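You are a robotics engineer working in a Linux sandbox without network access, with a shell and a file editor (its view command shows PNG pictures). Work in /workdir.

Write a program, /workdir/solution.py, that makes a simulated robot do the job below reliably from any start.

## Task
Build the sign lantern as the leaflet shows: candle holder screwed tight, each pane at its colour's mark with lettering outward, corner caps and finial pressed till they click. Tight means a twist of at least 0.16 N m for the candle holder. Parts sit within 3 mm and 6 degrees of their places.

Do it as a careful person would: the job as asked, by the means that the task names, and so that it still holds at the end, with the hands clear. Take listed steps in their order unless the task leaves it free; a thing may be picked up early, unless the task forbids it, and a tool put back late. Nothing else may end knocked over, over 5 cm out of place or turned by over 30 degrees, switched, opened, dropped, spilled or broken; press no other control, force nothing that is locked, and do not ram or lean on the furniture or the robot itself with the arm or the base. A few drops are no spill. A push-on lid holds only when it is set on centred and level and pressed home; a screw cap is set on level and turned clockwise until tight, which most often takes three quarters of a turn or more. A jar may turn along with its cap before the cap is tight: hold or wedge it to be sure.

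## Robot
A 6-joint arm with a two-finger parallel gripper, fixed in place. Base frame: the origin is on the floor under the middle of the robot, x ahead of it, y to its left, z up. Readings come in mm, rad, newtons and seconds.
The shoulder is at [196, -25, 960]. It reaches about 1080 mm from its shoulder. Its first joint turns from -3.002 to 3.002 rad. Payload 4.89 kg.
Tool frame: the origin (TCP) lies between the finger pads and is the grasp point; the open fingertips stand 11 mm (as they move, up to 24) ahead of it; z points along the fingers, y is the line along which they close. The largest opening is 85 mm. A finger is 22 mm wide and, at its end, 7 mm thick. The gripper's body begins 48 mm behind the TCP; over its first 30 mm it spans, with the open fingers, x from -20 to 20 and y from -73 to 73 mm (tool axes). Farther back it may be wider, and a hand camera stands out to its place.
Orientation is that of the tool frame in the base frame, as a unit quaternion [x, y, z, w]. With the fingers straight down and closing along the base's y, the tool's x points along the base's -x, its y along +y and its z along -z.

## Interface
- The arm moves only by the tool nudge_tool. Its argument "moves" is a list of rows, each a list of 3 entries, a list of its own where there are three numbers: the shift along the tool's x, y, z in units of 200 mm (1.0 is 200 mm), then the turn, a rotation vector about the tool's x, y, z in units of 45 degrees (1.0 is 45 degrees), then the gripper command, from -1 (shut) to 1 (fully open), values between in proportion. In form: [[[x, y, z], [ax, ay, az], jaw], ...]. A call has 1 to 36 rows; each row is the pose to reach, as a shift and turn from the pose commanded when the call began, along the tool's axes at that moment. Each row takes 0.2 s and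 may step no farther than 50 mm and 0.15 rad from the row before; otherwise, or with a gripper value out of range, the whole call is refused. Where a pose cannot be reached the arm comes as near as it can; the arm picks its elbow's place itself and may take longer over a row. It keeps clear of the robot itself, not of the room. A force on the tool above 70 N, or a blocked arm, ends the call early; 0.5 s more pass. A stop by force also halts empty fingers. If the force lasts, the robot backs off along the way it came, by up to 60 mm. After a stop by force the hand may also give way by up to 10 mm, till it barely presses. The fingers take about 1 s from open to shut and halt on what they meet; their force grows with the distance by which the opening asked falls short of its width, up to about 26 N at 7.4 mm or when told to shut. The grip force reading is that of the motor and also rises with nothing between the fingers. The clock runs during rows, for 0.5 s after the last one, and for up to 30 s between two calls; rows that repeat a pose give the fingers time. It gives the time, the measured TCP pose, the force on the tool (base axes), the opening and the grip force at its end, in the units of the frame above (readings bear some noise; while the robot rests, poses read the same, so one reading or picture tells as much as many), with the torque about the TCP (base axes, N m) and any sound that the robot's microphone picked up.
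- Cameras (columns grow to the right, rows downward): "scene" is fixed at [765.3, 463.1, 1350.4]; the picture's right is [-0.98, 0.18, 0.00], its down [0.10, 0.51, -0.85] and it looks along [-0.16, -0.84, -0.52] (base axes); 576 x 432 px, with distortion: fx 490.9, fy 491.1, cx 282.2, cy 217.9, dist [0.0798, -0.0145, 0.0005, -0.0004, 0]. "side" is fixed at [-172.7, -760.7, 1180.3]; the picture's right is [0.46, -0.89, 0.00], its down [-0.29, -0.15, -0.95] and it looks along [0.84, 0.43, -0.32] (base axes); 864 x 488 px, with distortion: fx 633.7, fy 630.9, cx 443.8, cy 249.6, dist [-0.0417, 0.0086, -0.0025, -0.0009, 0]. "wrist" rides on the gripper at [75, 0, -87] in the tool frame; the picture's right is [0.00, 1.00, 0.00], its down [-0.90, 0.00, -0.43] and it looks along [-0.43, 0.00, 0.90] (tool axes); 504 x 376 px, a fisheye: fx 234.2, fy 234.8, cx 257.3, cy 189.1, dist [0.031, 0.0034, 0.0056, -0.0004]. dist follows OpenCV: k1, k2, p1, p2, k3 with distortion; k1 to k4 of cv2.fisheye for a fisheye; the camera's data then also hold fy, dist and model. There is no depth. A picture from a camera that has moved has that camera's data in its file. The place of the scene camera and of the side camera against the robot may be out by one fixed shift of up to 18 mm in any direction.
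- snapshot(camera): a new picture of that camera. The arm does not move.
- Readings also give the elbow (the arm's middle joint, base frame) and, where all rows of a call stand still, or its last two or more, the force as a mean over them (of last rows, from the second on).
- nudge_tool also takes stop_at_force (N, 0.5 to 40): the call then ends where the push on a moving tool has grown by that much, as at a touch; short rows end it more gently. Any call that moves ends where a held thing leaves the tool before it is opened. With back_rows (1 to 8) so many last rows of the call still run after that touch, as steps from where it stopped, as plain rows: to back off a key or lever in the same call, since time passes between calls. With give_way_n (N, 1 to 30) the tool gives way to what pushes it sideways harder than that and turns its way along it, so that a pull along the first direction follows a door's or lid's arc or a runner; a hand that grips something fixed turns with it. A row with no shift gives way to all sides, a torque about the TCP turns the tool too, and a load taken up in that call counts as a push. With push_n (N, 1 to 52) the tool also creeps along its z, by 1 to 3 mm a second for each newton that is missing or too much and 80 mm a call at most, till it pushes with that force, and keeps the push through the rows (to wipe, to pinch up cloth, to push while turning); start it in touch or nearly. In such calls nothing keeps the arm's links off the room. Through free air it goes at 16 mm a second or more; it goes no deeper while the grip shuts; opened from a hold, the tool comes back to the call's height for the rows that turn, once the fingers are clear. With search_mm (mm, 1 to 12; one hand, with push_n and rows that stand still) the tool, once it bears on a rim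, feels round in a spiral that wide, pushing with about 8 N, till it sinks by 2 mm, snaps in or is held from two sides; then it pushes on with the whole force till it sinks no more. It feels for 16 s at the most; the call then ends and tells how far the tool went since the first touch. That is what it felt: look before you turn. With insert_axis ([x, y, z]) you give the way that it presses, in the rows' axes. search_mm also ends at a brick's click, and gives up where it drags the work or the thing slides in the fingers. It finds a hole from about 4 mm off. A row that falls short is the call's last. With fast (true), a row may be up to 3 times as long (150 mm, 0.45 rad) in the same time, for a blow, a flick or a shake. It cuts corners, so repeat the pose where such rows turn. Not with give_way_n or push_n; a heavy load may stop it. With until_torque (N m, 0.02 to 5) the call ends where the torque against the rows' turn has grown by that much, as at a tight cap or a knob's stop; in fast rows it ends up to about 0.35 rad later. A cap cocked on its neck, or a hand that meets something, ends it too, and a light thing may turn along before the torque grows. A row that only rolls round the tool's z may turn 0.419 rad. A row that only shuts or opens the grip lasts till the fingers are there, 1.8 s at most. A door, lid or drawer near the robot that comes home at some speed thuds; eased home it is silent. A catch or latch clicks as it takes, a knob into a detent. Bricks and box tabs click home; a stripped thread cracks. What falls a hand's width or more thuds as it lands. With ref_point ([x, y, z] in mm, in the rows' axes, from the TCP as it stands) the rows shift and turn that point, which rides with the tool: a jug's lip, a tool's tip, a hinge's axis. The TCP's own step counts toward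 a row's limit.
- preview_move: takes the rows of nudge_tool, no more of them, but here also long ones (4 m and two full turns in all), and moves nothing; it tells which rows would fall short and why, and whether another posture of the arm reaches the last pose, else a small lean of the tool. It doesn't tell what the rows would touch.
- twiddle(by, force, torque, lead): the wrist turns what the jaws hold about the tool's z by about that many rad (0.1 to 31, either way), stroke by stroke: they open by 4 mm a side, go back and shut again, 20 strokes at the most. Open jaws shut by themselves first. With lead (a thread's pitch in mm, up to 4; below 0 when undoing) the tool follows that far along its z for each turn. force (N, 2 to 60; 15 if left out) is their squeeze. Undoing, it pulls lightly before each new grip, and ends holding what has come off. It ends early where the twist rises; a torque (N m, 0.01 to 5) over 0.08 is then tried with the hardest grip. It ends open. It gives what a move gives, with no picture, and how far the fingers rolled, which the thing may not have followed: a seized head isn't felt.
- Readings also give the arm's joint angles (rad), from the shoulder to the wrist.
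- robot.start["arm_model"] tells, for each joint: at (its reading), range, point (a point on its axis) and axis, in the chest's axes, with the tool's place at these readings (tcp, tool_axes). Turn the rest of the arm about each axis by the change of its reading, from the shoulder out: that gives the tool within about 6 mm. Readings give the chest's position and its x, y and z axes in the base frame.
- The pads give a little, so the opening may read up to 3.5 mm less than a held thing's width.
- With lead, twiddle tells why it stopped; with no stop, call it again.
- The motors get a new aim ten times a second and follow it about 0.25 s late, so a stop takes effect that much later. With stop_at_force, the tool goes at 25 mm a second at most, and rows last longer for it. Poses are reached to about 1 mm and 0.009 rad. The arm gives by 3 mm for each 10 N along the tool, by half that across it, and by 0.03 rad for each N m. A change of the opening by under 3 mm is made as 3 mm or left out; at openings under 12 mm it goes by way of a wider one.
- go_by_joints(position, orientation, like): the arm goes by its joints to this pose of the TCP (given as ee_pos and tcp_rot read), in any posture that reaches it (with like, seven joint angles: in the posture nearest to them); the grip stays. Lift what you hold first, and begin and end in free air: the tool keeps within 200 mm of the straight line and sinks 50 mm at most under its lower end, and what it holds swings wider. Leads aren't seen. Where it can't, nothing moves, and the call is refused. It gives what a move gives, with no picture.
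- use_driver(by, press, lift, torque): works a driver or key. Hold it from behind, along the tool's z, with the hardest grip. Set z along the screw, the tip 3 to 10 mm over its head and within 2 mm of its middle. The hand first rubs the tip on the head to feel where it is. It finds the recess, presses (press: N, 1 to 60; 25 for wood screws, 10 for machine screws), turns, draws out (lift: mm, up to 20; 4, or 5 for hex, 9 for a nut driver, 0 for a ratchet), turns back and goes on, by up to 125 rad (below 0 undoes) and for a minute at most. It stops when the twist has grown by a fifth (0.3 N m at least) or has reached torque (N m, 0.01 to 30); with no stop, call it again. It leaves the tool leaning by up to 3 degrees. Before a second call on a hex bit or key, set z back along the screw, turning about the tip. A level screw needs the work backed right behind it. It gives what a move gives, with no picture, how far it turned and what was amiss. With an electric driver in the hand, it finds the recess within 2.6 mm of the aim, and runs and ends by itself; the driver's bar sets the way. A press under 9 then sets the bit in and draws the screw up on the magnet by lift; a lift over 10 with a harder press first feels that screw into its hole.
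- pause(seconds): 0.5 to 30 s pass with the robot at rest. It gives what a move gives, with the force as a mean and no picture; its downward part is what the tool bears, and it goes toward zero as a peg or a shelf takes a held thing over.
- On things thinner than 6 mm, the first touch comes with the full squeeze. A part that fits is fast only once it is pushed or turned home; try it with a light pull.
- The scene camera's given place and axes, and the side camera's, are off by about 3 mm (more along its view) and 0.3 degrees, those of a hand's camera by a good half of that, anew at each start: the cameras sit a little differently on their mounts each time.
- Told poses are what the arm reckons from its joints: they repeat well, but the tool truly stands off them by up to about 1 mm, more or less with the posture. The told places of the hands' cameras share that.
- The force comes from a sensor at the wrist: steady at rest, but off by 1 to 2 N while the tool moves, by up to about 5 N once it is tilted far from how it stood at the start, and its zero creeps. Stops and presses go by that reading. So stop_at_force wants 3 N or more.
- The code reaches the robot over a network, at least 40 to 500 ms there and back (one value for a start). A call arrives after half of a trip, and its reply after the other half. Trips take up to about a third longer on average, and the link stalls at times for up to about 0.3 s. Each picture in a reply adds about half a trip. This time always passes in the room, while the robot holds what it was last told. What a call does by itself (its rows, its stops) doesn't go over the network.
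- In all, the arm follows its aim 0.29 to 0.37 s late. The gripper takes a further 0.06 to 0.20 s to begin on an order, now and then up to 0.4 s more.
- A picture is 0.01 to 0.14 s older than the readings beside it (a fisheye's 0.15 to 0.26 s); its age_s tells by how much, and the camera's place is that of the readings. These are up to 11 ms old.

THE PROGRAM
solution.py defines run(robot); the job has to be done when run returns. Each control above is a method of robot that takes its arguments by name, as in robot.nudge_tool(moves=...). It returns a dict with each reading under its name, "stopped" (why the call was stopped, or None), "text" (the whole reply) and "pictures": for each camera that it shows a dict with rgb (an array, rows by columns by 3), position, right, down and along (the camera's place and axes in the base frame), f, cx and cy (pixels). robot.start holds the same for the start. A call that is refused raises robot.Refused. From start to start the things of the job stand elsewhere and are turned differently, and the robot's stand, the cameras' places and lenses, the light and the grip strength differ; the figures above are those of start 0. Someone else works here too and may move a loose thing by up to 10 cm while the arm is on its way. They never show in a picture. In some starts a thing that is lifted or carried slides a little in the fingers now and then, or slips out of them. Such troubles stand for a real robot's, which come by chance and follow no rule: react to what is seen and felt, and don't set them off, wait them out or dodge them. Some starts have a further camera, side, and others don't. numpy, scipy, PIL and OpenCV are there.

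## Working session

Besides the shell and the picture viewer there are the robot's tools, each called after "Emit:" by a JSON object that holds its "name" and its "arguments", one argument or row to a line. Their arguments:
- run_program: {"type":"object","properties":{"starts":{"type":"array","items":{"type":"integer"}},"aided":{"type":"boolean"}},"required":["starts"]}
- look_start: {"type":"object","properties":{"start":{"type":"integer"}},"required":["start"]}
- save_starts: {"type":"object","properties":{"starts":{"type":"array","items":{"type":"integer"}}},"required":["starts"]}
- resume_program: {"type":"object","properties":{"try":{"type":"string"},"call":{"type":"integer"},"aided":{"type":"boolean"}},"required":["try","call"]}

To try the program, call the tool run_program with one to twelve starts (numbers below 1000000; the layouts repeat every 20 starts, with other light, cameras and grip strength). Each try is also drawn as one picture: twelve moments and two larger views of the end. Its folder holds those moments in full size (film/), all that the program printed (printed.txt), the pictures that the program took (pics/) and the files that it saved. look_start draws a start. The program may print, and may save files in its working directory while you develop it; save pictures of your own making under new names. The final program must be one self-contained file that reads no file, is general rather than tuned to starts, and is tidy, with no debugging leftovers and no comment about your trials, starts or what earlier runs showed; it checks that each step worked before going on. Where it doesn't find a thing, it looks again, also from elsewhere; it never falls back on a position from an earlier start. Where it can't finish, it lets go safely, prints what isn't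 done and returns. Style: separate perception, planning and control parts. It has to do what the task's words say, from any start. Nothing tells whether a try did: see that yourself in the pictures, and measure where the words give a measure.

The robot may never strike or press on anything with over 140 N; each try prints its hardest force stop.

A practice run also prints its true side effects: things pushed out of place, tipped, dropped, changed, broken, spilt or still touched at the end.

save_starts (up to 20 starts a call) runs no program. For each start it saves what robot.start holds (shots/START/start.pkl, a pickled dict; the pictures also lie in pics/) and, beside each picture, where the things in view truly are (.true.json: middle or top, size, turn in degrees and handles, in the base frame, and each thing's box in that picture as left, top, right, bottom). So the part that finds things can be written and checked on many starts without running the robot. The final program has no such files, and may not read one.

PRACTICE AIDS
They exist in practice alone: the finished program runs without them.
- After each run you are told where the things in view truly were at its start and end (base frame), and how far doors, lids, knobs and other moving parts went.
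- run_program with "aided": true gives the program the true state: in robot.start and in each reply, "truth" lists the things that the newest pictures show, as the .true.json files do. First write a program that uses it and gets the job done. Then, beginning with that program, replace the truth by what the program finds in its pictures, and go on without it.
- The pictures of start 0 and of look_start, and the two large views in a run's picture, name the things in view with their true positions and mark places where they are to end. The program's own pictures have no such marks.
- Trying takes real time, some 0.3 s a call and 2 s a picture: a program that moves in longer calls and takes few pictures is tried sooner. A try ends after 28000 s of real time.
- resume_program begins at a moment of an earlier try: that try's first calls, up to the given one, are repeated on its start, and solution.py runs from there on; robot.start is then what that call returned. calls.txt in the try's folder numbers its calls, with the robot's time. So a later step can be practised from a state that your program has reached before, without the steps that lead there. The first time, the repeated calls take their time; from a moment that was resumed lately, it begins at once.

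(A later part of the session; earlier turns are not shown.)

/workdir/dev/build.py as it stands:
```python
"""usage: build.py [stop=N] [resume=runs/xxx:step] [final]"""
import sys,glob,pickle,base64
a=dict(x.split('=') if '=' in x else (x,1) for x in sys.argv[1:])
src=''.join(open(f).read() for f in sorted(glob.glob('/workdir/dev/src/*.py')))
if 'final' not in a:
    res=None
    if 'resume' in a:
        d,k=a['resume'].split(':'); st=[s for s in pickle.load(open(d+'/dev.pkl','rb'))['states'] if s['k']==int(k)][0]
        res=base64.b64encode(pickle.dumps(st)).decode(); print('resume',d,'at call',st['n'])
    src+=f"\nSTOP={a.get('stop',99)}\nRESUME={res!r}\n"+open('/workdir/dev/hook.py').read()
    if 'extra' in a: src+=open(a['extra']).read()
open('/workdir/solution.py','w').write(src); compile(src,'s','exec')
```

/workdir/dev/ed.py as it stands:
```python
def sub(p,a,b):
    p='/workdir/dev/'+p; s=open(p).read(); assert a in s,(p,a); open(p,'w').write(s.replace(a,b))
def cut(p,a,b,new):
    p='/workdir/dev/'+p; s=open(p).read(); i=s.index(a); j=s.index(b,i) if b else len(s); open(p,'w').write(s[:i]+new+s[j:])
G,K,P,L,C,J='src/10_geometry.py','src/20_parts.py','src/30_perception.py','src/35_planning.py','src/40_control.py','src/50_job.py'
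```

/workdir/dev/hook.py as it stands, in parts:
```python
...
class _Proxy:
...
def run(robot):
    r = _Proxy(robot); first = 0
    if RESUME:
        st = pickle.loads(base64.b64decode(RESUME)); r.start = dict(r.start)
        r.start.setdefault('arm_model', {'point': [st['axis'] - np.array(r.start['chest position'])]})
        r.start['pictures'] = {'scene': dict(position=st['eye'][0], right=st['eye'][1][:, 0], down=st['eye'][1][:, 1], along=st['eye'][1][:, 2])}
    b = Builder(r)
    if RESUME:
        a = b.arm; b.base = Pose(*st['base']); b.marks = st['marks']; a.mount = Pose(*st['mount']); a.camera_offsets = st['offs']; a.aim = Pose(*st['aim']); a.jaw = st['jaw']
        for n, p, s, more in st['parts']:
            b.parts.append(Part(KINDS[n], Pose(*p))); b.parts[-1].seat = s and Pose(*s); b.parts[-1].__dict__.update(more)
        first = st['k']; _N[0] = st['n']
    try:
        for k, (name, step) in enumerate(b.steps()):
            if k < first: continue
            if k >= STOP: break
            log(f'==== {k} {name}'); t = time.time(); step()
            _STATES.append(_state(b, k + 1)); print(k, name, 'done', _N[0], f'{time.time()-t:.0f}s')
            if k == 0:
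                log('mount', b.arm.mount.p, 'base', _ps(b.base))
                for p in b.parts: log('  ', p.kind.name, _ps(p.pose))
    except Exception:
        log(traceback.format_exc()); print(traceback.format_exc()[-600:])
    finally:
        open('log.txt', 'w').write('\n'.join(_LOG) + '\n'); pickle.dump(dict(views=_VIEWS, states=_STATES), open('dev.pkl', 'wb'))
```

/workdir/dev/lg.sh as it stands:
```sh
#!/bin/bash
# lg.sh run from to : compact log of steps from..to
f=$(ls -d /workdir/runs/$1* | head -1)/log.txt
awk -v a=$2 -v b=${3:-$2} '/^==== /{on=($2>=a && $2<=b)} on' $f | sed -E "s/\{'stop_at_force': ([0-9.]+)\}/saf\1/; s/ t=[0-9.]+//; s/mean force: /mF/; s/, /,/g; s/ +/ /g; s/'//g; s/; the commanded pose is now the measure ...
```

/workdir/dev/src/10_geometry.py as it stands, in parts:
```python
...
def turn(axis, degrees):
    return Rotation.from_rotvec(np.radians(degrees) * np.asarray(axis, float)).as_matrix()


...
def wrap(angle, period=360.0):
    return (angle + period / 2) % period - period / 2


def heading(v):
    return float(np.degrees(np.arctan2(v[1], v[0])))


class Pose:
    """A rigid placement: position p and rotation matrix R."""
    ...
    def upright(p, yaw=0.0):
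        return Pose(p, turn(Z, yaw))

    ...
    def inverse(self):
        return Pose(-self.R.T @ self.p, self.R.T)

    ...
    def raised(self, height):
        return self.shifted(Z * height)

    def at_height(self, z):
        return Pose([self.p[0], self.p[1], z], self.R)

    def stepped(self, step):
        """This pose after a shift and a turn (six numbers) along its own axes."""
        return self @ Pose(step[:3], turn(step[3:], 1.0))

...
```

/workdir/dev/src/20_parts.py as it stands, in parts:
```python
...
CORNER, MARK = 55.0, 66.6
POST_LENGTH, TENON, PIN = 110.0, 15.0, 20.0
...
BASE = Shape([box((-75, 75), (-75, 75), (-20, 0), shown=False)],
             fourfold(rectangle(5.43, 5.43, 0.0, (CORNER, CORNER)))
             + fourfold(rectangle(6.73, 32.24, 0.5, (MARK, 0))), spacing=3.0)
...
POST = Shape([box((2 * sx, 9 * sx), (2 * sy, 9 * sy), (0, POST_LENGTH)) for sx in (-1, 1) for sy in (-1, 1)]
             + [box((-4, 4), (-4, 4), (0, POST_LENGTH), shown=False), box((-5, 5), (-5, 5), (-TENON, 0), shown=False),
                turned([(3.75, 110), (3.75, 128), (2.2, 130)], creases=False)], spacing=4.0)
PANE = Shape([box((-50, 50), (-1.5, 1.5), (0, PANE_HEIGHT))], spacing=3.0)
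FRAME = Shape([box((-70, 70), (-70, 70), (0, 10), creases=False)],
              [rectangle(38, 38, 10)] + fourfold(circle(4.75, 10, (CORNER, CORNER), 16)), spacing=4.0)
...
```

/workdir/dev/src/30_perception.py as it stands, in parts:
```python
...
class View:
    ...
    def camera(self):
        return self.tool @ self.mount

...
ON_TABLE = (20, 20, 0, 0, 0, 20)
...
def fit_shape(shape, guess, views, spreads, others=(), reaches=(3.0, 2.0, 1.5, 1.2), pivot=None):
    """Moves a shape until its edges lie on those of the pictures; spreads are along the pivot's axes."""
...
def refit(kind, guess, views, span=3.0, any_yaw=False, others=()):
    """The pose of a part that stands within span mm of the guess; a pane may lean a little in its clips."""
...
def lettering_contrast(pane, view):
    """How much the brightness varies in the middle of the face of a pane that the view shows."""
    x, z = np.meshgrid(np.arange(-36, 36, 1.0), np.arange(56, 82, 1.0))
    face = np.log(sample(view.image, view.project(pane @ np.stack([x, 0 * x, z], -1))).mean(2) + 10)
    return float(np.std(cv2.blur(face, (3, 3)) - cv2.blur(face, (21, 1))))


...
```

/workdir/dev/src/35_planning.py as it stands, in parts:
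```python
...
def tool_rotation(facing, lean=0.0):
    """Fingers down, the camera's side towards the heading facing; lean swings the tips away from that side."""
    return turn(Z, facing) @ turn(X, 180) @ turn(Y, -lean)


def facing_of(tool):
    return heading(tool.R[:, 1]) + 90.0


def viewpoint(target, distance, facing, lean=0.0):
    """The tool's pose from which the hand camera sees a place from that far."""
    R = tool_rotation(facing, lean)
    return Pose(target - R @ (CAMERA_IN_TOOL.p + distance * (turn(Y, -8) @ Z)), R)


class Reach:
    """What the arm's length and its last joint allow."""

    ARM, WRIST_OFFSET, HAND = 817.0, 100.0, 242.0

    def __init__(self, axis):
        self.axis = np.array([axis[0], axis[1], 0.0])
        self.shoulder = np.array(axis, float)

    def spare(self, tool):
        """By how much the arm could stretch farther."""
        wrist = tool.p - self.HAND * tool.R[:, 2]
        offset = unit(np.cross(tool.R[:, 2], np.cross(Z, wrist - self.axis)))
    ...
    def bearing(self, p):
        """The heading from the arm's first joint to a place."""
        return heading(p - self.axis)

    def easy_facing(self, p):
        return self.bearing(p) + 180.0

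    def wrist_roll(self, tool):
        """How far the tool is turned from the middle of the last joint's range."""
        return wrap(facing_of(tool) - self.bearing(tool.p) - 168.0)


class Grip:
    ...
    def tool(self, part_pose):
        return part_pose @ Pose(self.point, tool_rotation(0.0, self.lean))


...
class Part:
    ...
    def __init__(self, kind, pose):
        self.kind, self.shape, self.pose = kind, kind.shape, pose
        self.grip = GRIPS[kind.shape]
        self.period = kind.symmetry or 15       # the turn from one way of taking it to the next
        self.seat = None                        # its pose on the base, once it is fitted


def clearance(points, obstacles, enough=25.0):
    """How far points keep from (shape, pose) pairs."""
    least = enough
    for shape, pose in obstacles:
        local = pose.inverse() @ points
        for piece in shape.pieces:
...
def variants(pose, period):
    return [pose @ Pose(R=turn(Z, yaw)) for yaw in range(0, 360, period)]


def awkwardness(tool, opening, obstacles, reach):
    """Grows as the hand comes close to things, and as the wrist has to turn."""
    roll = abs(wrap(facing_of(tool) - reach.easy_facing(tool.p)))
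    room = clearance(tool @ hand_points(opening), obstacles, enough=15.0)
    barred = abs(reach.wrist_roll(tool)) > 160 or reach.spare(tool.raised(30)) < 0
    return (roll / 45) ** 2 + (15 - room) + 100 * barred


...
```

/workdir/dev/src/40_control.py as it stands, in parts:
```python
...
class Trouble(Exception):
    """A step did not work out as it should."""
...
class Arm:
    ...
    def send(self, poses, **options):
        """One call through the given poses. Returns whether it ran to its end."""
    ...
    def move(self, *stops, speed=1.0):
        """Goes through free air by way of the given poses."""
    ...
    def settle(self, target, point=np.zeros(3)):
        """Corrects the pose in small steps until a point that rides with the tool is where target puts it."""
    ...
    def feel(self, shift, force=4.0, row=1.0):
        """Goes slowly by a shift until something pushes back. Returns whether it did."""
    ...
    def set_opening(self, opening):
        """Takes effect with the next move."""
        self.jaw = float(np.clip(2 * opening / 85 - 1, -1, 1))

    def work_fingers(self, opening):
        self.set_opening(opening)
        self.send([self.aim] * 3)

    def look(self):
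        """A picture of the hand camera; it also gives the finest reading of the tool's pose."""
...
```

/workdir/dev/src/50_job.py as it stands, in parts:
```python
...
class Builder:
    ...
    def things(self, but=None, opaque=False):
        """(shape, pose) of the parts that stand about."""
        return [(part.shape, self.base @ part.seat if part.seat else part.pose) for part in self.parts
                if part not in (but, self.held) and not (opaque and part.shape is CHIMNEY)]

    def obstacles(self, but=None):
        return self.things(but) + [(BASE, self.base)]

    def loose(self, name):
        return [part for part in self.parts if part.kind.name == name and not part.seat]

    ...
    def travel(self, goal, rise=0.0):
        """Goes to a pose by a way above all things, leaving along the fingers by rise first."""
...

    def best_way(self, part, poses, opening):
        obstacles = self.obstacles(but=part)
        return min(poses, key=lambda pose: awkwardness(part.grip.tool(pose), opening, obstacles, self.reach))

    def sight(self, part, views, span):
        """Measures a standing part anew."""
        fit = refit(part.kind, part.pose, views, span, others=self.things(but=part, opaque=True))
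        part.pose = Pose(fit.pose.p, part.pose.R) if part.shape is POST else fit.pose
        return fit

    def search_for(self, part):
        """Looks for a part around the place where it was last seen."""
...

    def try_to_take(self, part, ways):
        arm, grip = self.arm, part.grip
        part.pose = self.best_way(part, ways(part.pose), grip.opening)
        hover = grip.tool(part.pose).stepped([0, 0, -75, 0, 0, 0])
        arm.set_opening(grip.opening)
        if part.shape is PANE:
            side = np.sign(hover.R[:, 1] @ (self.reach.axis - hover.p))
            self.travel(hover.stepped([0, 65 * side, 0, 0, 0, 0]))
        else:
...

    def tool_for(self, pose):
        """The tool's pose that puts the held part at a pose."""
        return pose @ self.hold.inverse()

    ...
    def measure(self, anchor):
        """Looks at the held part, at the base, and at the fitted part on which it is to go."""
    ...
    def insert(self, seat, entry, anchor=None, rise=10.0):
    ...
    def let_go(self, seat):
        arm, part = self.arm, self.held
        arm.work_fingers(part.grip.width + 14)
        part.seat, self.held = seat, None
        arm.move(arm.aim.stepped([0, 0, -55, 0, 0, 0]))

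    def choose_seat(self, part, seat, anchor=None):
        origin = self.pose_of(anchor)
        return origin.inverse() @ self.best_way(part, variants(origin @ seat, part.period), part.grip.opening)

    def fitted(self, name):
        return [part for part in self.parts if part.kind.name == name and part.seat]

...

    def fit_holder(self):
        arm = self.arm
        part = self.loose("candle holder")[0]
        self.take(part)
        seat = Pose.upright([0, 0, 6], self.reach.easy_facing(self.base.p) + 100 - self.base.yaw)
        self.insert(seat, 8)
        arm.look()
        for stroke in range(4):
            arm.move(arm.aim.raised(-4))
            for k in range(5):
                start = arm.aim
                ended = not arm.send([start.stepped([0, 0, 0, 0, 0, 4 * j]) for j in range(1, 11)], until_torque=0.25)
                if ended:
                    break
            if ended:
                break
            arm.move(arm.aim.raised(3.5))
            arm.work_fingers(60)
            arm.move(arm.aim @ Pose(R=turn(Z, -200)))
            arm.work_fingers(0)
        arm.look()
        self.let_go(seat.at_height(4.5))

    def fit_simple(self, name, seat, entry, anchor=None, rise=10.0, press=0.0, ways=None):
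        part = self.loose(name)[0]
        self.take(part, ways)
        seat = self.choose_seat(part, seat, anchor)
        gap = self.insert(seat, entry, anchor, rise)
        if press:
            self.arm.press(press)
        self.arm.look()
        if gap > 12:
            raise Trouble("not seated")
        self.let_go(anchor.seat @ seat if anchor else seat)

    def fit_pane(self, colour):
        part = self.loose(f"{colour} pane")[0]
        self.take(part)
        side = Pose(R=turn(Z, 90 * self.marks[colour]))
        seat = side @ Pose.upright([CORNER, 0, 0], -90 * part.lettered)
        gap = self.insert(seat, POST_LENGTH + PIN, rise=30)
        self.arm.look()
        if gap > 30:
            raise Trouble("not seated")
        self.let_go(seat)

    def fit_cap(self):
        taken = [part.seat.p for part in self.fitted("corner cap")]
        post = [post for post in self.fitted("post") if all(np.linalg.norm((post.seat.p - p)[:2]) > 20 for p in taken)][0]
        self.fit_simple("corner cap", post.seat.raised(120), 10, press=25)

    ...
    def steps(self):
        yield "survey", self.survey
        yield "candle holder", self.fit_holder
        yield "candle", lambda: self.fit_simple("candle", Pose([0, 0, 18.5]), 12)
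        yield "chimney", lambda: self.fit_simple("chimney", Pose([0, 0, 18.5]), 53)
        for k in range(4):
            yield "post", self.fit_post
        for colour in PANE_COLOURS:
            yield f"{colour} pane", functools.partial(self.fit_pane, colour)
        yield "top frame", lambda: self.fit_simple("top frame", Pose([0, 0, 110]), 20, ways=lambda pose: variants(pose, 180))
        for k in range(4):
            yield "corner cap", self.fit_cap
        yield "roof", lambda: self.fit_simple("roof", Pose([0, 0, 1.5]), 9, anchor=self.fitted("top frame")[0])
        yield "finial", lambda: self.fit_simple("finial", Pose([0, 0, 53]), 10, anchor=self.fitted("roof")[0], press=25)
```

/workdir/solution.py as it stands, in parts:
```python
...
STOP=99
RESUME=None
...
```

```bash
cd /workdir; cat > tmp/e.py <<'E'
import sys; sys.path.insert(0,'dev')
from ed import *
sub(L,'''    ARM, WRIST_OFFSET, HAND = 817.0, 100.0, 242.0
''','''    ARM, WRIST_OFFSET, SIDE_OFFSET, HAND = 817.0, 100.0, 134.0, 242.0
''')
sub(L,'''        return wrap(facing_of(tool) - self.bearing(tool.p) - 168.0)
''','''        wrist = (tool.p - self.HAND * tool.R[:, 2] - self.axis)[:2]
        plane = heading(wrist) - np.degrees(np.arcsin(self.SIDE_OFFSET / max(np.linalg.norm(wrist), 200.0)))
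        across = tool.R.T @ turn(Z, plane)[:, 1]
        return float(np.degrees(np.arctan2(-across[0], across[1])))
''')
sub(L,"abs(reach.wrist_roll(tool)) > 160","abs(reach.wrist_roll(tool)) > 166")
cut(J,'    def best_way(','    def sight(','''    def cost(self, part, pose):
        """How awkward it is to have the hand on a part in a pose."""
        return awkwardness(part.grip.tool(pose), part.grip.opening, self.obstacles(but=part), self.reach)

''')
cut(J,'    def try_to_take(','    def tool_for(','''    def read_lettering(self, pane):
        """Looks at both faces of a pane, and notes which way the lettered one points."""
        above = pane.grip.tool(min(variants(pane.pose, 180), key=lambda pose: self.cost(pane, pose)))
        views = []
        for side in (-65, 65):
            self.travel(above.stepped([0, side, -75, 0, 0, 0]))
            views.append(self.arm.look())
        if self.sight(pane, views, 4.0).support < 0.5:
            return False
        front = max(views, key=lambda view: lettering_contrast(pane.pose, view))
        pane.front = pane.pose.R[:, 1] * np.sign((pane.pose.inverse() @ front.camera.p)[1])
        return True

    def try_to_take(self, part, seats):
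        arm, grip = self.arm, part.grip
        arm.set_opening(grip.opening)
        if part.shape is PANE and not self.read_lettering(part):
            return False
        ways = variants(part.pose, 180 if part.shape is FRAME else part.period)
        if part.shape is PANE:
            part.pose = min(ways, key=lambda way: self.cost(part, way) + self.cost(part, seats(way)[0]))
        else:
            part.pose = min(ways, key=lambda way: self.cost(part, way))
        self.travel(part.grasp.stepped([0, 0, -75, 0, 0, 0]))
        views = [arm.look()]
        if self.sight(part, views, 4.0).support < 0.4:
            return False
        hover = part.grasp.stepped([0, 0, -75, 0, 0, 0])
        arm.move(hover, part.grasp.stepped([0, 0, -50, 0, 0, 0]))
        if not arm.feel(part.grasp.p - arm.aim.p, force=8.0, row=5.0):
            views.append(arm.look())
            if refit(part.kind, part.pose, views[1:], 1.5).support > 0.35:
                self.sight(part, views, 1.5)
                arm.settle(part.grasp)
                arm.work_fingers(0)
                if abs(arm.opening - grip.width) < 2.5:
                    arm.look()
                    self.held, self.hold = part, arm.tool.inverse() @ part.pose
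                    planned = part.grasp.inverse() @ part.pose
                    self.hold.p[1] = planned.p[1]
                    if part.shape is PANE:
                        self.hold = Pose(self.hold.p, grip.tool(Pose()).inverse().R)
                        self.hold.p[1] = 0.0
                    return True
                arm.work_fingers(grip.opening)
        arm.move(hover)
        return False

    def take(self, part, seats=None):
        for _ in range(4):
            if self.try_to_take(part, seats):
                return
            self.search_for(part)
        raise Trouble(f"the {part.kind.name} could not be taken")

''')
sub(J,'''        return origin.inverse() @ self.best_way(part, variants(origin @ seat, part.period), part.grip.opening)
''','''        return min(variants(seat, part.period), key=lambda way: self.cost(part, origin @ way))
''')
cut(J,'    def fit_holder(','    def fit_simple(','''    def fit_holder(self):
        arm = self.arm
        part = self.loose("candle holder")[0]
        self.take(part)
        seat = Pose.upright([0, 0, 6], self.reach.easy_facing(self.base.p) + 135 - self.base.yaw)
        self.insert(seat, 8)
        arm.look()
        for stroke in range(8):
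            arm.move(arm.aim.raised(-5))
            start = arm.aim
            for k in range(2):
                here = arm.aim
                ended = not arm.send([here.stepped([0, 0, 0, 0, 0, 5 * j]) for j in range(1, 30)], until_torque=0.1)
                if ended:
                    break
            if ended:
                for k in range(30):
                    arm.send([arm.aim.stepped([0, 0, 0, 0, 0, 2])] * 3)
                    if arm.torque[2] > 0.36:
                        break
                break
            arm.move(arm.aim.raised(4.2))
            arm.work_fingers(60)
            arm.move(Pose(arm.aim.p, start.R))
            arm.work_fingers(0)
        self.measure(None)
        self.let_go(seat.at_height(4.5))

''')
sub(J,"press=0.0, ways=None):","press=0.0):")
sub(J,"self.take(part, ways)","self.take(part)")
sub(J,", ways=lambda pose: variants(pose, 180))",")")
cut(J,'    def fit_pane(','    def fit_cap(','''    def inspect_posts(self):
        """Measures how the posts stand in their holes."""
        views = []
        for swing in (-100, 0, 100):
            self.travel(viewpoint(self.base.p + 110 * Z, 190, self.reach.easy_facing(self.base.p) + swing))
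            views.append(self.arm.look())
        self.base = fit_shape(BASE, self.base, views, ON_TABLE, self.things(opaque=True)).pose
        for post in self.fitted("post"):
            fit = fit_shape(POST, self.base @ post.seat, views, (1, 1, 0, 0.3, 0.3, 5), self.things(but=post, opaque=True))
            post.seat = self.base.inverse() @ fit.pose

    def pane_seat(self, colour, outward):
        """Between the mouths of the grooves of the two posts beside the colour's mark."""
        seat = Pose(R=turn(Z, 90 * self.marks[colour])) @ Pose.upright([CORNER, 0, 0], -90 * outward)
        mouths = []
        for end in (-1, 1):
            post = min(self.fitted("post"), key=lambda post: np.linalg.norm(post.seat.p - seat @ (end * CORNER * X)))
            mouths.append(post.seat @ (POST_LENGTH * Z + 7 * np.round(post.seat.R.T @ seat.R @ (-end * X))))
        return Pose.upright(np.mean(mouths, 0), heading(mouths[1] - mouths[0])).at_height(0)

    def fit_pane(self, colour):
        arm = self.arm
        part = self.loose(f"{colour} pane")[0]
        self.inspect_posts()

        def seats(way):
            return [self.base @ self.pane_seat(colour, np.sign(part.front @ way.R[:, 1]))]

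        self.take(part, seats)
        seat = self.base.inverse() @ seats(part.pose)[0]

        def above(height):
            return self.tool_for((self.base @ seat).raised(height))

        self.travel(above(155), 30)
        arm.look()
        arm.move(above(135))
        arm.look()
        arm.settle(above(135), self.hold.p)
        arm.feel(-20 * Z, row=2.0)
        arm.look()
        arm.settle(above(115), self.hold.p)
        arm.look()
        middle = arm.aim
        for aside in (0, 0.8, -0.8, 1.6, -1.6):
            arm.move(middle.stepped([0, aside, 0, 0, 0, 0]))
            if not arm.feel(-12 * Z):
                break
            arm.look()
            arm.move(arm.aim.at_height(middle.p[2]))
        else:
            raise Trouble("not seated")
        arm.feel(-Z * (arm.tool.p[2] - above(0).p[2] + 4), force=6.0, row=3.0)
        arm.look()
        if arm.tool.p[2] - above(0).p[2] > 15:
            raise Trouble("not seated")
        self.let_go(seat)

''')
sub(L,'''        self.seat = None                        # its pose on the base, once it is fitted
''','''        self.seat = None                        # its pose on the base, once it is fitted
        self.front = None                       # which way a pane's lettering faces

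    @property
    def grasp(self):
        return self.grip.tool(Pose.upright(self.pose.p, self.pose.yaw) if self.shape is not PANE else
                              Pose.upright(self.pose @ (85 * Z) - 85 * Z, self.pose.yaw))
''')
E
python tmp/e.py; python - <<'E'
import sys; sys.path.insert(0,'/workdir/dev')
from dv import *
r=Reach([60,0,960])
print(r.wrist_roll(Pose([578.7,-420.6,1010],tool_rotation(-45.6))), r.wrist_roll(Pose([121,-414.7,979],tool_rotation(180))), r.wrist_roll(Pose([805.3,-311.6,844],tool_rotation(132.6,32))))
E
sed -n 165,170p runs/011_start21/calls.txt; python dev/build.py resume=runs/011_start21:8
```

```text
-174.98679778689632 100.27601254645536 -15.407528215138964
165 359.8 s nudge_tool
166 359.9 s snapshot
167 362.4 s nudge_tool
168 365.4 s nudge_tool
169 365.4 s snapshot
170 367.2 s nudge_tool
resume runs/011_start21 at call 179
```

```bash
cd /workdir; python - <<'E'
import sys; sys.path.insert(0,'dev')
from ed import *
sub('hook.py',"    r = _Proxy(robot); first = 0\n","    global RESUME\n    r = _Proxy(robot); first = 0\n    if robot.start['clock'] < 1: RESUME = None\n")
sub('hook.py',"if k >= STOP: break","if k >= (STOP if RESUME or not FRESH else FRESH): break")
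sub('build.py','''STOP={a.get('stop',99)}\\n''','''STOP={a.get('stop',99)}\\nFRESH={a.get('fresh',0)}\\n''')
E
python dev/build.py resume=runs/011_start21:8 fresh=2
```

```text
resume runs/011_start21 at call 179
```

Emit:
{"name": "resume_program", "arguments": {
  "try": "011_start21",
  "call": 179
}}

```text
start 21: the program ran to its end; ended at 609 s after 121 calls; force stops 0; side effects: sign pane orange is still touched; picture: runs/012_start21/film.png
truly, at the start (base frame, mm): sign lantern base middle [542.0, -452.0, 751.0], turned -138.0 degrees; sign candle middle [383.0, -544.0, 759.0], turned -134.0 degrees; glass chimney middle [490.0, -646.0, 770.0], turned -134.0 degrees; lantern post middle [850.0, -269.0, 807.0], turned -137.0 degrees; lantern post middle [805.0, -311.0, 807.0], turned -137.0 degrees; lantern post middle [759.0, -353.0, 807.0], turned -137.0 degrees; lantern post middle [714.0, -395.0, 807.0], turned -137.0 degrees; green lantern pane middle [341.0, -702.0, 788.0], turned -134.0 degrees; orange lantern pane middle [403.0, -761.0, 788.0], turned -134.0 degrees; blue lantern pane middle [310.0, -672.0, 788.0], turned -134.0 degrees; yellow lantern pane middle [372.0, -732.0, 788.0], turned -134.0 degrees; lantern top frame middle [705.0, -183.0, 747.0], turned -137.0 degrees; lantern roof middle [251.0, -616.0, 765.0], turned -134.0 degrees; candle holder middle [432.0, -590.0, 747.0], turned -134.0 degrees; corner cap middle [571.0, -229.0, 743.0], turned -137.0 degrees; corner cap middle [606.0, -267.0, 743.0], turned -137.0 degrees
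truly, at the end (base frame, mm): sign lantern base middle [542.0, -452.0, 751.0], turned -138.0 degrees; sign candle middle [541.0, -452.0, 801.0], turned -122.0 degrees; glass chimney middle [542.0, -452.0, 812.0], turned -122.0 degrees; lantern post middle [538.0, -530.0, 816.0], turned -138.0 degrees; lantern post middle [464.0, -447.0, 816.0], turned -138.0 degrees; lantern post middle [546.0, -374.0, 816.0], turned 131.0 degrees; lantern post middle [620.0, -457.0, 816.0], turned 132.0 degrees; green lantern pane middle [341.0, -701.0, 788.0], turned -134.0 degrees; orange lantern pane middle [516.0, -506.0, 936.0], turned -48.0 degrees; blue lantern pane middle [579.0, -493.0, 812.0], turned 42.0 degrees; yellow lantern pane middle [583.0, -416.0, 812.0], turned 132.0 degrees; lantern top frame middle [705.0, -183.0, 747.0], turned -137.0 degrees; lantern roof middle [251.0, -615.0, 765.0], turned -134.0 degrees; candle holder middle [542.0, -452.0, 775.0], turned -97.0 degrees; corner cap middle [571.0, -229.0, 743.0], turned -137.0 degrees; corner cap middle [606.0, -267.0, 743.0], turned -137.0 degrees
8 yellow pane done 213 94s
9 blue pane done 249 80s
Traceback (most recent call last):
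  File "solution.py", line 1341, in run
    log(f'==== {k} {name}'); t = time.time(); step()
                                              ~~~~^^
  File "solution.py", line 1231, in fit_pane
    raise Trouble("not seated")
<run_path>.Trouble: not seated
```

Emit:
{"name": "run_program", "arguments": {
  "starts": [42]
}}

```text
start 42: the program ran to its end; ended at 220 s after 81 calls; force stops 0; side effects: none; picture: runs/013_start42/film.png
truly, at the start (base frame, mm): sign lantern base middle [666.0, -293.0, 751.0], turned -49.0 degrees; sign candle middle [477.0, -352.0, 759.0], turned -133.0 degrees; glass chimney middle [585.0, -452.0, 770.0], turned -133.0 degrees; lantern post middle [956.0, -106.0, 807.0], turned -141.0 degrees; lantern post middle [908.0, -146.0, 807.0], turned -141.0 degrees; lantern post middle [860.0, -185.0, 807.0], turned -141.0 degrees; lantern post middle [812.0, -224.0, 807.0], turned -141.0 degrees; green lantern pane middle [438.0, -511.0, 788.0], turned -133.0 degrees; orange lantern pane middle [502.0, -569.0, 788.0], turned -133.0 degrees; blue lantern pane middle [407.0, -482.0, 788.0], turned -133.0 degrees; yellow lantern pane middle [470.0, -540.0, 788.0], turned -133.0 degrees; lantern top frame middle [816.0, -12.0, 747.0], turned -141.0 degrees; lantern roof middle [367.0, -402.0, 765.0], turned -168.0 degrees; candle holder middle [526.0, -398.0, 747.0], turned -133.0 degrees; corner cap middle [679.0, -50.0, 743.0], turned -141.0 degrees; corner cap middle [712.0, -90.0, 743.0], turned -141.0 degrees
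truly, at the end (base frame, mm): sign lantern base middle [666.0, -293.0, 751.0], turned -49.0 degrees; sign candle middle [477.0, -352.0, 759.0], turned -133.0 degrees; glass chimney middle [585.0, -452.0, 770.0], turned -133.0 degrees; lantern post middle [956.0, -106.0, 807.0], turned -141.0 degrees; lantern post middle [908.0, -146.0, 807.0], turned -141.0 degrees; lantern post middle [860.0, -185.0, 807.0], turned -141.0 degrees; lantern post middle [812.0, -224.0, 807.0], turned -141.0 degrees; green lantern pane middle [438.0, -511.0, 788.0], turned -133.0 degrees; orange lantern pane middle [502.0, -569.0, 788.0], turned -133.0 degrees; blue lantern pane middle [407.0, -482.0, 788.0], turned -133.0 degrees; yellow lantern pane middle [470.0, -540.0, 788.0], turned -133.0 degrees; lantern top frame middle [816.0, -12.0, 747.0], turned -141.0 degrees; lantern roof middle [367.0, -402.0, 765.0], turned -168.0 degrees; candle holder middle [666.0, -293.0, 774.0], turned 22.0 degrees; corner cap middle [679.0, -50.0, 743.0], turned -141.0 degrees; corner cap middle [712.0, -90.0, 743.0], turned -141.0 degrees
0 survey done 26 56s
1 candle holder done 81 169s
```

```bash
cd /workdir; dev/lg.sh 013 1 1 | tail -n +14 | cut -c1-190; 
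```

```text
 fit HOLDER [ 666. -292.8 796.1] yaw -70.6 tilt 0.2 sup 0.62/166 d=[0.0,0.0,-0.61] r=[ 0. -0. 0.]
 fit BASE [ 666.3 -292.6 757.5] yaw 40.7 tilt 0.0 sup 1.00/180 d=[0.38,-0.02,0.0] r=[ 0. 0. -0.]
#36 insert.move n=5 p=[666.6,-292.4,803.5] r=-70.4/-0.0,0.2 F=[0.1,0.0,-0.4] T=[0.01,0.0,0.01] w=44.5/22.5 
#37 LOOK 17 fit_holder.insert.measure [ 666.8 -292.6 803.6]
 fit HOLDER [ 666.8 -292.6 775. ] yaw -70.6 tilt 0.2 sup 0.65/166 d=[-0.0,-0.0,-1.24] r=[ 0. -0. 0.]
 fit BASE [ 666.1 -292.5 757.5] yaw 40.7 tilt 0.0 sup 1.00/190 d=[-0.18,0.08,0.0] r=[ 0. 0. -0.]
#38 settle.move n=5 p=[666.1,-292.5,803.6] r=-70.4/-0.0,0.2 F=[0.5,-0.2,-0.5] T=[0.04,0.07,0.0] w=44.5/22.9 
#39 insert.feel n=19 saf4.0 p=[666.1,-292.3,796.3] r=-70.4/-0.0,0.2 F=[-0.2,-0.1,0.7] T=[0.06,0.02,0.01] w=44.5/22.8 stopped in row 12: force
#40 LOOK 18 run.fit_holder.insert [ 666.3 -292.7 796.1]
#41 insert.press n=6 {push_n: 12,insert_axis: [0.0,-0.0,1.0],search_mm: 3} p=[665.6,-292.0,790.9] r=-70.5/-0.2,0.1 F=[-0.1,0.7,1.4] T=[-0.1,0.07,-0.03] w=44.5/22.6 mF[-0.77,0.76,6.64] | the 
#42 LOOK 19 <module>.run.fit_holder [ 665.7 -292.2 791. ]
#43 fit_holder.move n=5 p=[665.6,-292.0,790.8] r=-70.5/-0.0,0.2 F=[-2.4,2.4,11.4] T=[-0.05,0.13,-0.03] w=44.5/23.0 
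#44 run.fit_holder n=29 {until_torque: 0.1} p=[666.4,-293.0,790.3] r=144.6/0.1,-0.0 F=[-1.6,-1.0,11.0] T=[0.09,0.07,0.04] w=44.5/22.2 
#45 run.fit_holder n=29 {until_torque: 0.1} p=[665.1,-292.6,789.9] r=-0.2/-0.1,0.0 F=[-5.3,1.2,9.5] T=[0.06,-0.01,0.05] w=44.5/22.4 
#46 fit_holder.move n=5 p=[665.1,-292.6,789.9] r=-0.3/-0.1,0.0 F=[-3.3,-0.8,0.7] T=[0.05,-0.08,0.03] w=44.5/23.0 
#47 fit_holder.work_fingers n=3 p=[666.1,-292.1,789.8] r=-0.3/-0.1,0.0 F=[-0.3,-0.3,0.2] T=[0.04,-0.05,0.01] w=60.8/0.0 mF[-0.73,-0.17,0.19]
#48 fit_holder.move n=23 p=[666.0,-291.8,789.9] r=163.7/0.2,0.1 F=[0.1,-0.3,0.0] T=[0.04,0.02,0.02] w=60.8/0.0 
#49 fit_holder.move n=19 p=[666.2,-291.9,789.5] r=-70.7/-0.2,0.1 F=[0.4,0.0,0.3] T=[0.0,0.05,0.0] w=60.8/0.1 
#50 fit_holder.work_fingers n=3 p=[665.7,-292.2,789.7] r=-70.7/-0.3,0.1 F=[0.3,-0.5,-0.1] T=[0.06,0.05,0.0] w=43.6/22.3 mF[-0.1,-0.59,0.04]
#51 fit_holder.move n=5 p=[665.8,-292.1,789.7] r=-70.7/-0.3,0.1 F=[-2.4,1.4,10.8] T=[0.1,0.1,-0.02] w=43.6/22.7 
#52 run.fit_holder n=29 {until_torque: 0.1} p=[666.0,-292.6,789.3] r=144.5/0.1,-0.0 F=[-1.0,-1.2,10.8] T=[0.02,0.1,0.03] w=43.6/22.5 
#53 run.fit_holder n=29 {until_torque: 0.1} p=[665.5,-292.5,788.8] r=-0.5/0.0,-0.0 F=[-4.6,0.9,9.3] T=[-0.01,0.08,0.04] w=43.6/22.8 
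#54 fit_holder.move n=5 p=[665.5,-292.5,788.8] r=-0.5/-0.1,0.0 F=[-2.3,-0.4,0.7] T=[-0.1,0.07,0.03] w=43.6/22.9 
#55 fit_holder.work_fingers n=3 p=[665.9,-292.3,788.9] r=-0.5/-0.1,0.0 F=[-0.1,0.2,0.1] T=[-0.04,-0.02,-0.01] w=59.5/0.1 mF[-0.34,-0.04,0.11]
#56 fit_holder.move n=23 p=[666.0,-292.1,788.8] r=163.4/0.1,0.1 F=[0.0,0.4,0.1] T=[-0.07,0.0,0.0] w=59.5/0.0 
#57 fit_holder.move n=19 p=[666.2,-292.2,788.9] r=-70.6/-0.3,0.1 F=[0.1,0.3,-0.1] T=[-0.05,0.0,0.0] w=59.5/0.0 
#58 fit_holder.work_fingers n=3 p=[665.9,-292.3,789.0] r=-70.7/-0.3,0.1 F=[-0.1,-0.3,0.0] T=[0.02,-0.04,-0.01] w=43.9/22.6 mF[-0.28,-0.18,0.0]
#59 fit_holder.move n=5 p=[665.9,-292.3,789.0] r=-70.6/-0.3,0.0 F=[-2.3,1.5,10.9] T=[0.03,0.02,0.03] w=43.9/21.6 
#60 run.fit_holder n=29 {until_torque: 0.1} p=[666.3,-292.6,788.2] r=144.6/0.1,-0.0 F=[-1.7,-1.2,10.5] T=[-0.11,0.05,0.03] w=43.9/22.0 
#61 run.fit_holder n=29 {until_torque: 0.1} p=[665.8,-292.5,787.8] r=-0.5/0.0,-0.0 F=[-1.8,1.2,9.2] T=[0.01,0.08,0.05] w=43.9/22.2 
#62 fit_holder.move n=5 p=[665.9,-292.5,787.8] r=-0.5/0.0,-0.0 F=[0.4,-0.2,0.3] T=[-0.02,0.03,0.04] w=43.9/22.4 
#63 fit_holder.work_fingers n=3 p=[665.8,-292.5,787.8] r=-0.5/0.0,-0.0 F=[0.0,0.1,0.1] T=[-0.02,0.0,0.01] w=60.5/0.0 mF[0.06,0.1,0.18]
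#64 fit_holder.move n=23 p=[665.9,-292.2,788.0] r=163.4/0.0,0.2 F=[-0.1,-0.5,-0.2] T=[0.08,0.0,-0.02] w=60.5/0.1 
#65 fit_holder.move n=19 p=[665.9,-292.2,788.0] r=-70.5/-0.3,-0.1 F=[0.1,0.0,0.1] T=[0.01,0.01,0.0] w=60.5/0.1 
#66 fit_holder.work_fingers n=3 p=[666.0,-292.1,788.2] r=-70.5/-0.3,-0.1 F=[0.2,0.1,0.2] T=[-0.01,0.01,-0.01] w=44.5/22.3 mF[0.21,0.18,0.23]
#67 fit_holder.move n=5 p=[666.0,-292.1,788.1] r=-70.5/-0.2,-0.0 F=[-2.4,2.0,11.0] T=[0.0,0.05,-0.01] w=44.5/22.7 
#68 run.fit_holder n=29 {until_torque: 0.1} p=[666.3,-292.9,786.6] r=144.7/-0.1,0.0 F=[-0.9,-1.4,6.4] T=[-0.14,0.03,0.04] w=43.9/22.6 
#69 run.fit_holder n=29 {until_torque: 0.1} p=[665.9,-292.6,785.6] r=89.5/0.2,-0.0 F=[0.0,0.3,0.7] T=[-0.08,-0.02,-0.17] w=43.6/21.7 stopped in row 12: the torque grew by the amount asked (=
#70 run.fit_holder n=3 p=[665.9,-292.6,785.6] r=88.4/0.1,-0.1 F=[0.1,0.2,0.0] T=[-0.05,0.01,0.19] w=43.6/22.0 mF[0.08,0.19,0.13]
#71 run.fit_holder n=3 p=[665.9,-292.6,785.6] r=86.2/0.2,-0.0 F=[0.5,0.3,0.3] T=[-0.05,0.06,0.21] w=43.6/22.0 mF[0.47,0.26,0.25]
#72 run.fit_holder n=3 p=[665.9,-292.6,785.6] r=84.4/0.2,-0.0 F=[0.4,-0.1,0.2] T=[-0.01,0.07,0.22] w=43.6/21.4 mF[0.31,0.03,0.19]
#73 run.fit_holder n=3 p=[665.9,-292.6,785.6] r=82.3/0.2,-0.0 F=[-0.2,0.1,0.0] T=[-0.05,-0.02,0.26] w=43.6/21.8 mF[-0.13,0.26,0.01]
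#74 run.fit_holder n=3 p=[665.9,-292.6,785.6] r=80.2/0.1,-0.1 F=[-0.2,-0.2,-0.1] T=[0.0,-0.02,0.28] w=43.6/21.8 mF[-0.27,-0.06,0.0]
#75 run.fit_holder n=3 p=[665.9,-292.6,785.6] r=78.2/0.1,-0.1 F=[-0.6,-0.2,-0.1] T=[-0.01,-0.08,0.31] w=43.6/21.7 mF[-0.53,-0.21,-0.08]
#76 run.fit_holder n=3 p=[665.9,-292.6,785.6] r=76.5/0.2,-0.0 F=[-0.4,0.0,0.3] T=[-0.03,-0.03,0.3] w=43.6/21.4 mF[-0.28,-0.18,0.12]
#77 run.fit_holder n=3 p=[665.9,-292.6,785.6] r=74.5/0.1,-0.1 F=[0.0,0.1,0.3] T=[-0.04,0.04,0.29] w=43.6/21.7 mF[-0.03,0.03,0.51]
#78 run.fit_holder n=3 p=[665.9,-292.5,785.6] r=72.5/0.1,-0.1 F=[-0.1,-0.3,0.0] T=[0.01,-0.02,0.37] w=43.6/21.5 mF[-0.25,-0.18,0.26]
#79 LOOK 20 run.fit_holder.measure [ 666.1 -292.2 785.8]
 fit HOLDER [ 666.1 -292. 750.1] yaw 72.3 tilt 0.3 sup 0.36/164 d=[0.0,0.0,-8.27] r=[-0. 0. 0.]
 fit BASE [ 665.8 -292.4 757.5] yaw 40.7 tilt 0.0 sup 0.95/187 d=[-0.33,0.13,0.0] r=[0. 0. 0.]
#80 let_go.work_fingers n=3 p=[665.9,-292.5,785.6] r=72.0/0.1,-0.1 F=[-0.3,-0.3,-0.1] T=[0.03,-0.05,0.02] w=59.1/0.0 mF[-0.16,-0.08,0.15]
#81 let_go.move n=6 p=[665.9,-292.2,840.2] r=72.0/0.1,-0.1 F=[-0.1,0.5,-0.5] T=[-0.07,-0.02,0.0] w=59.1/0.1 
```

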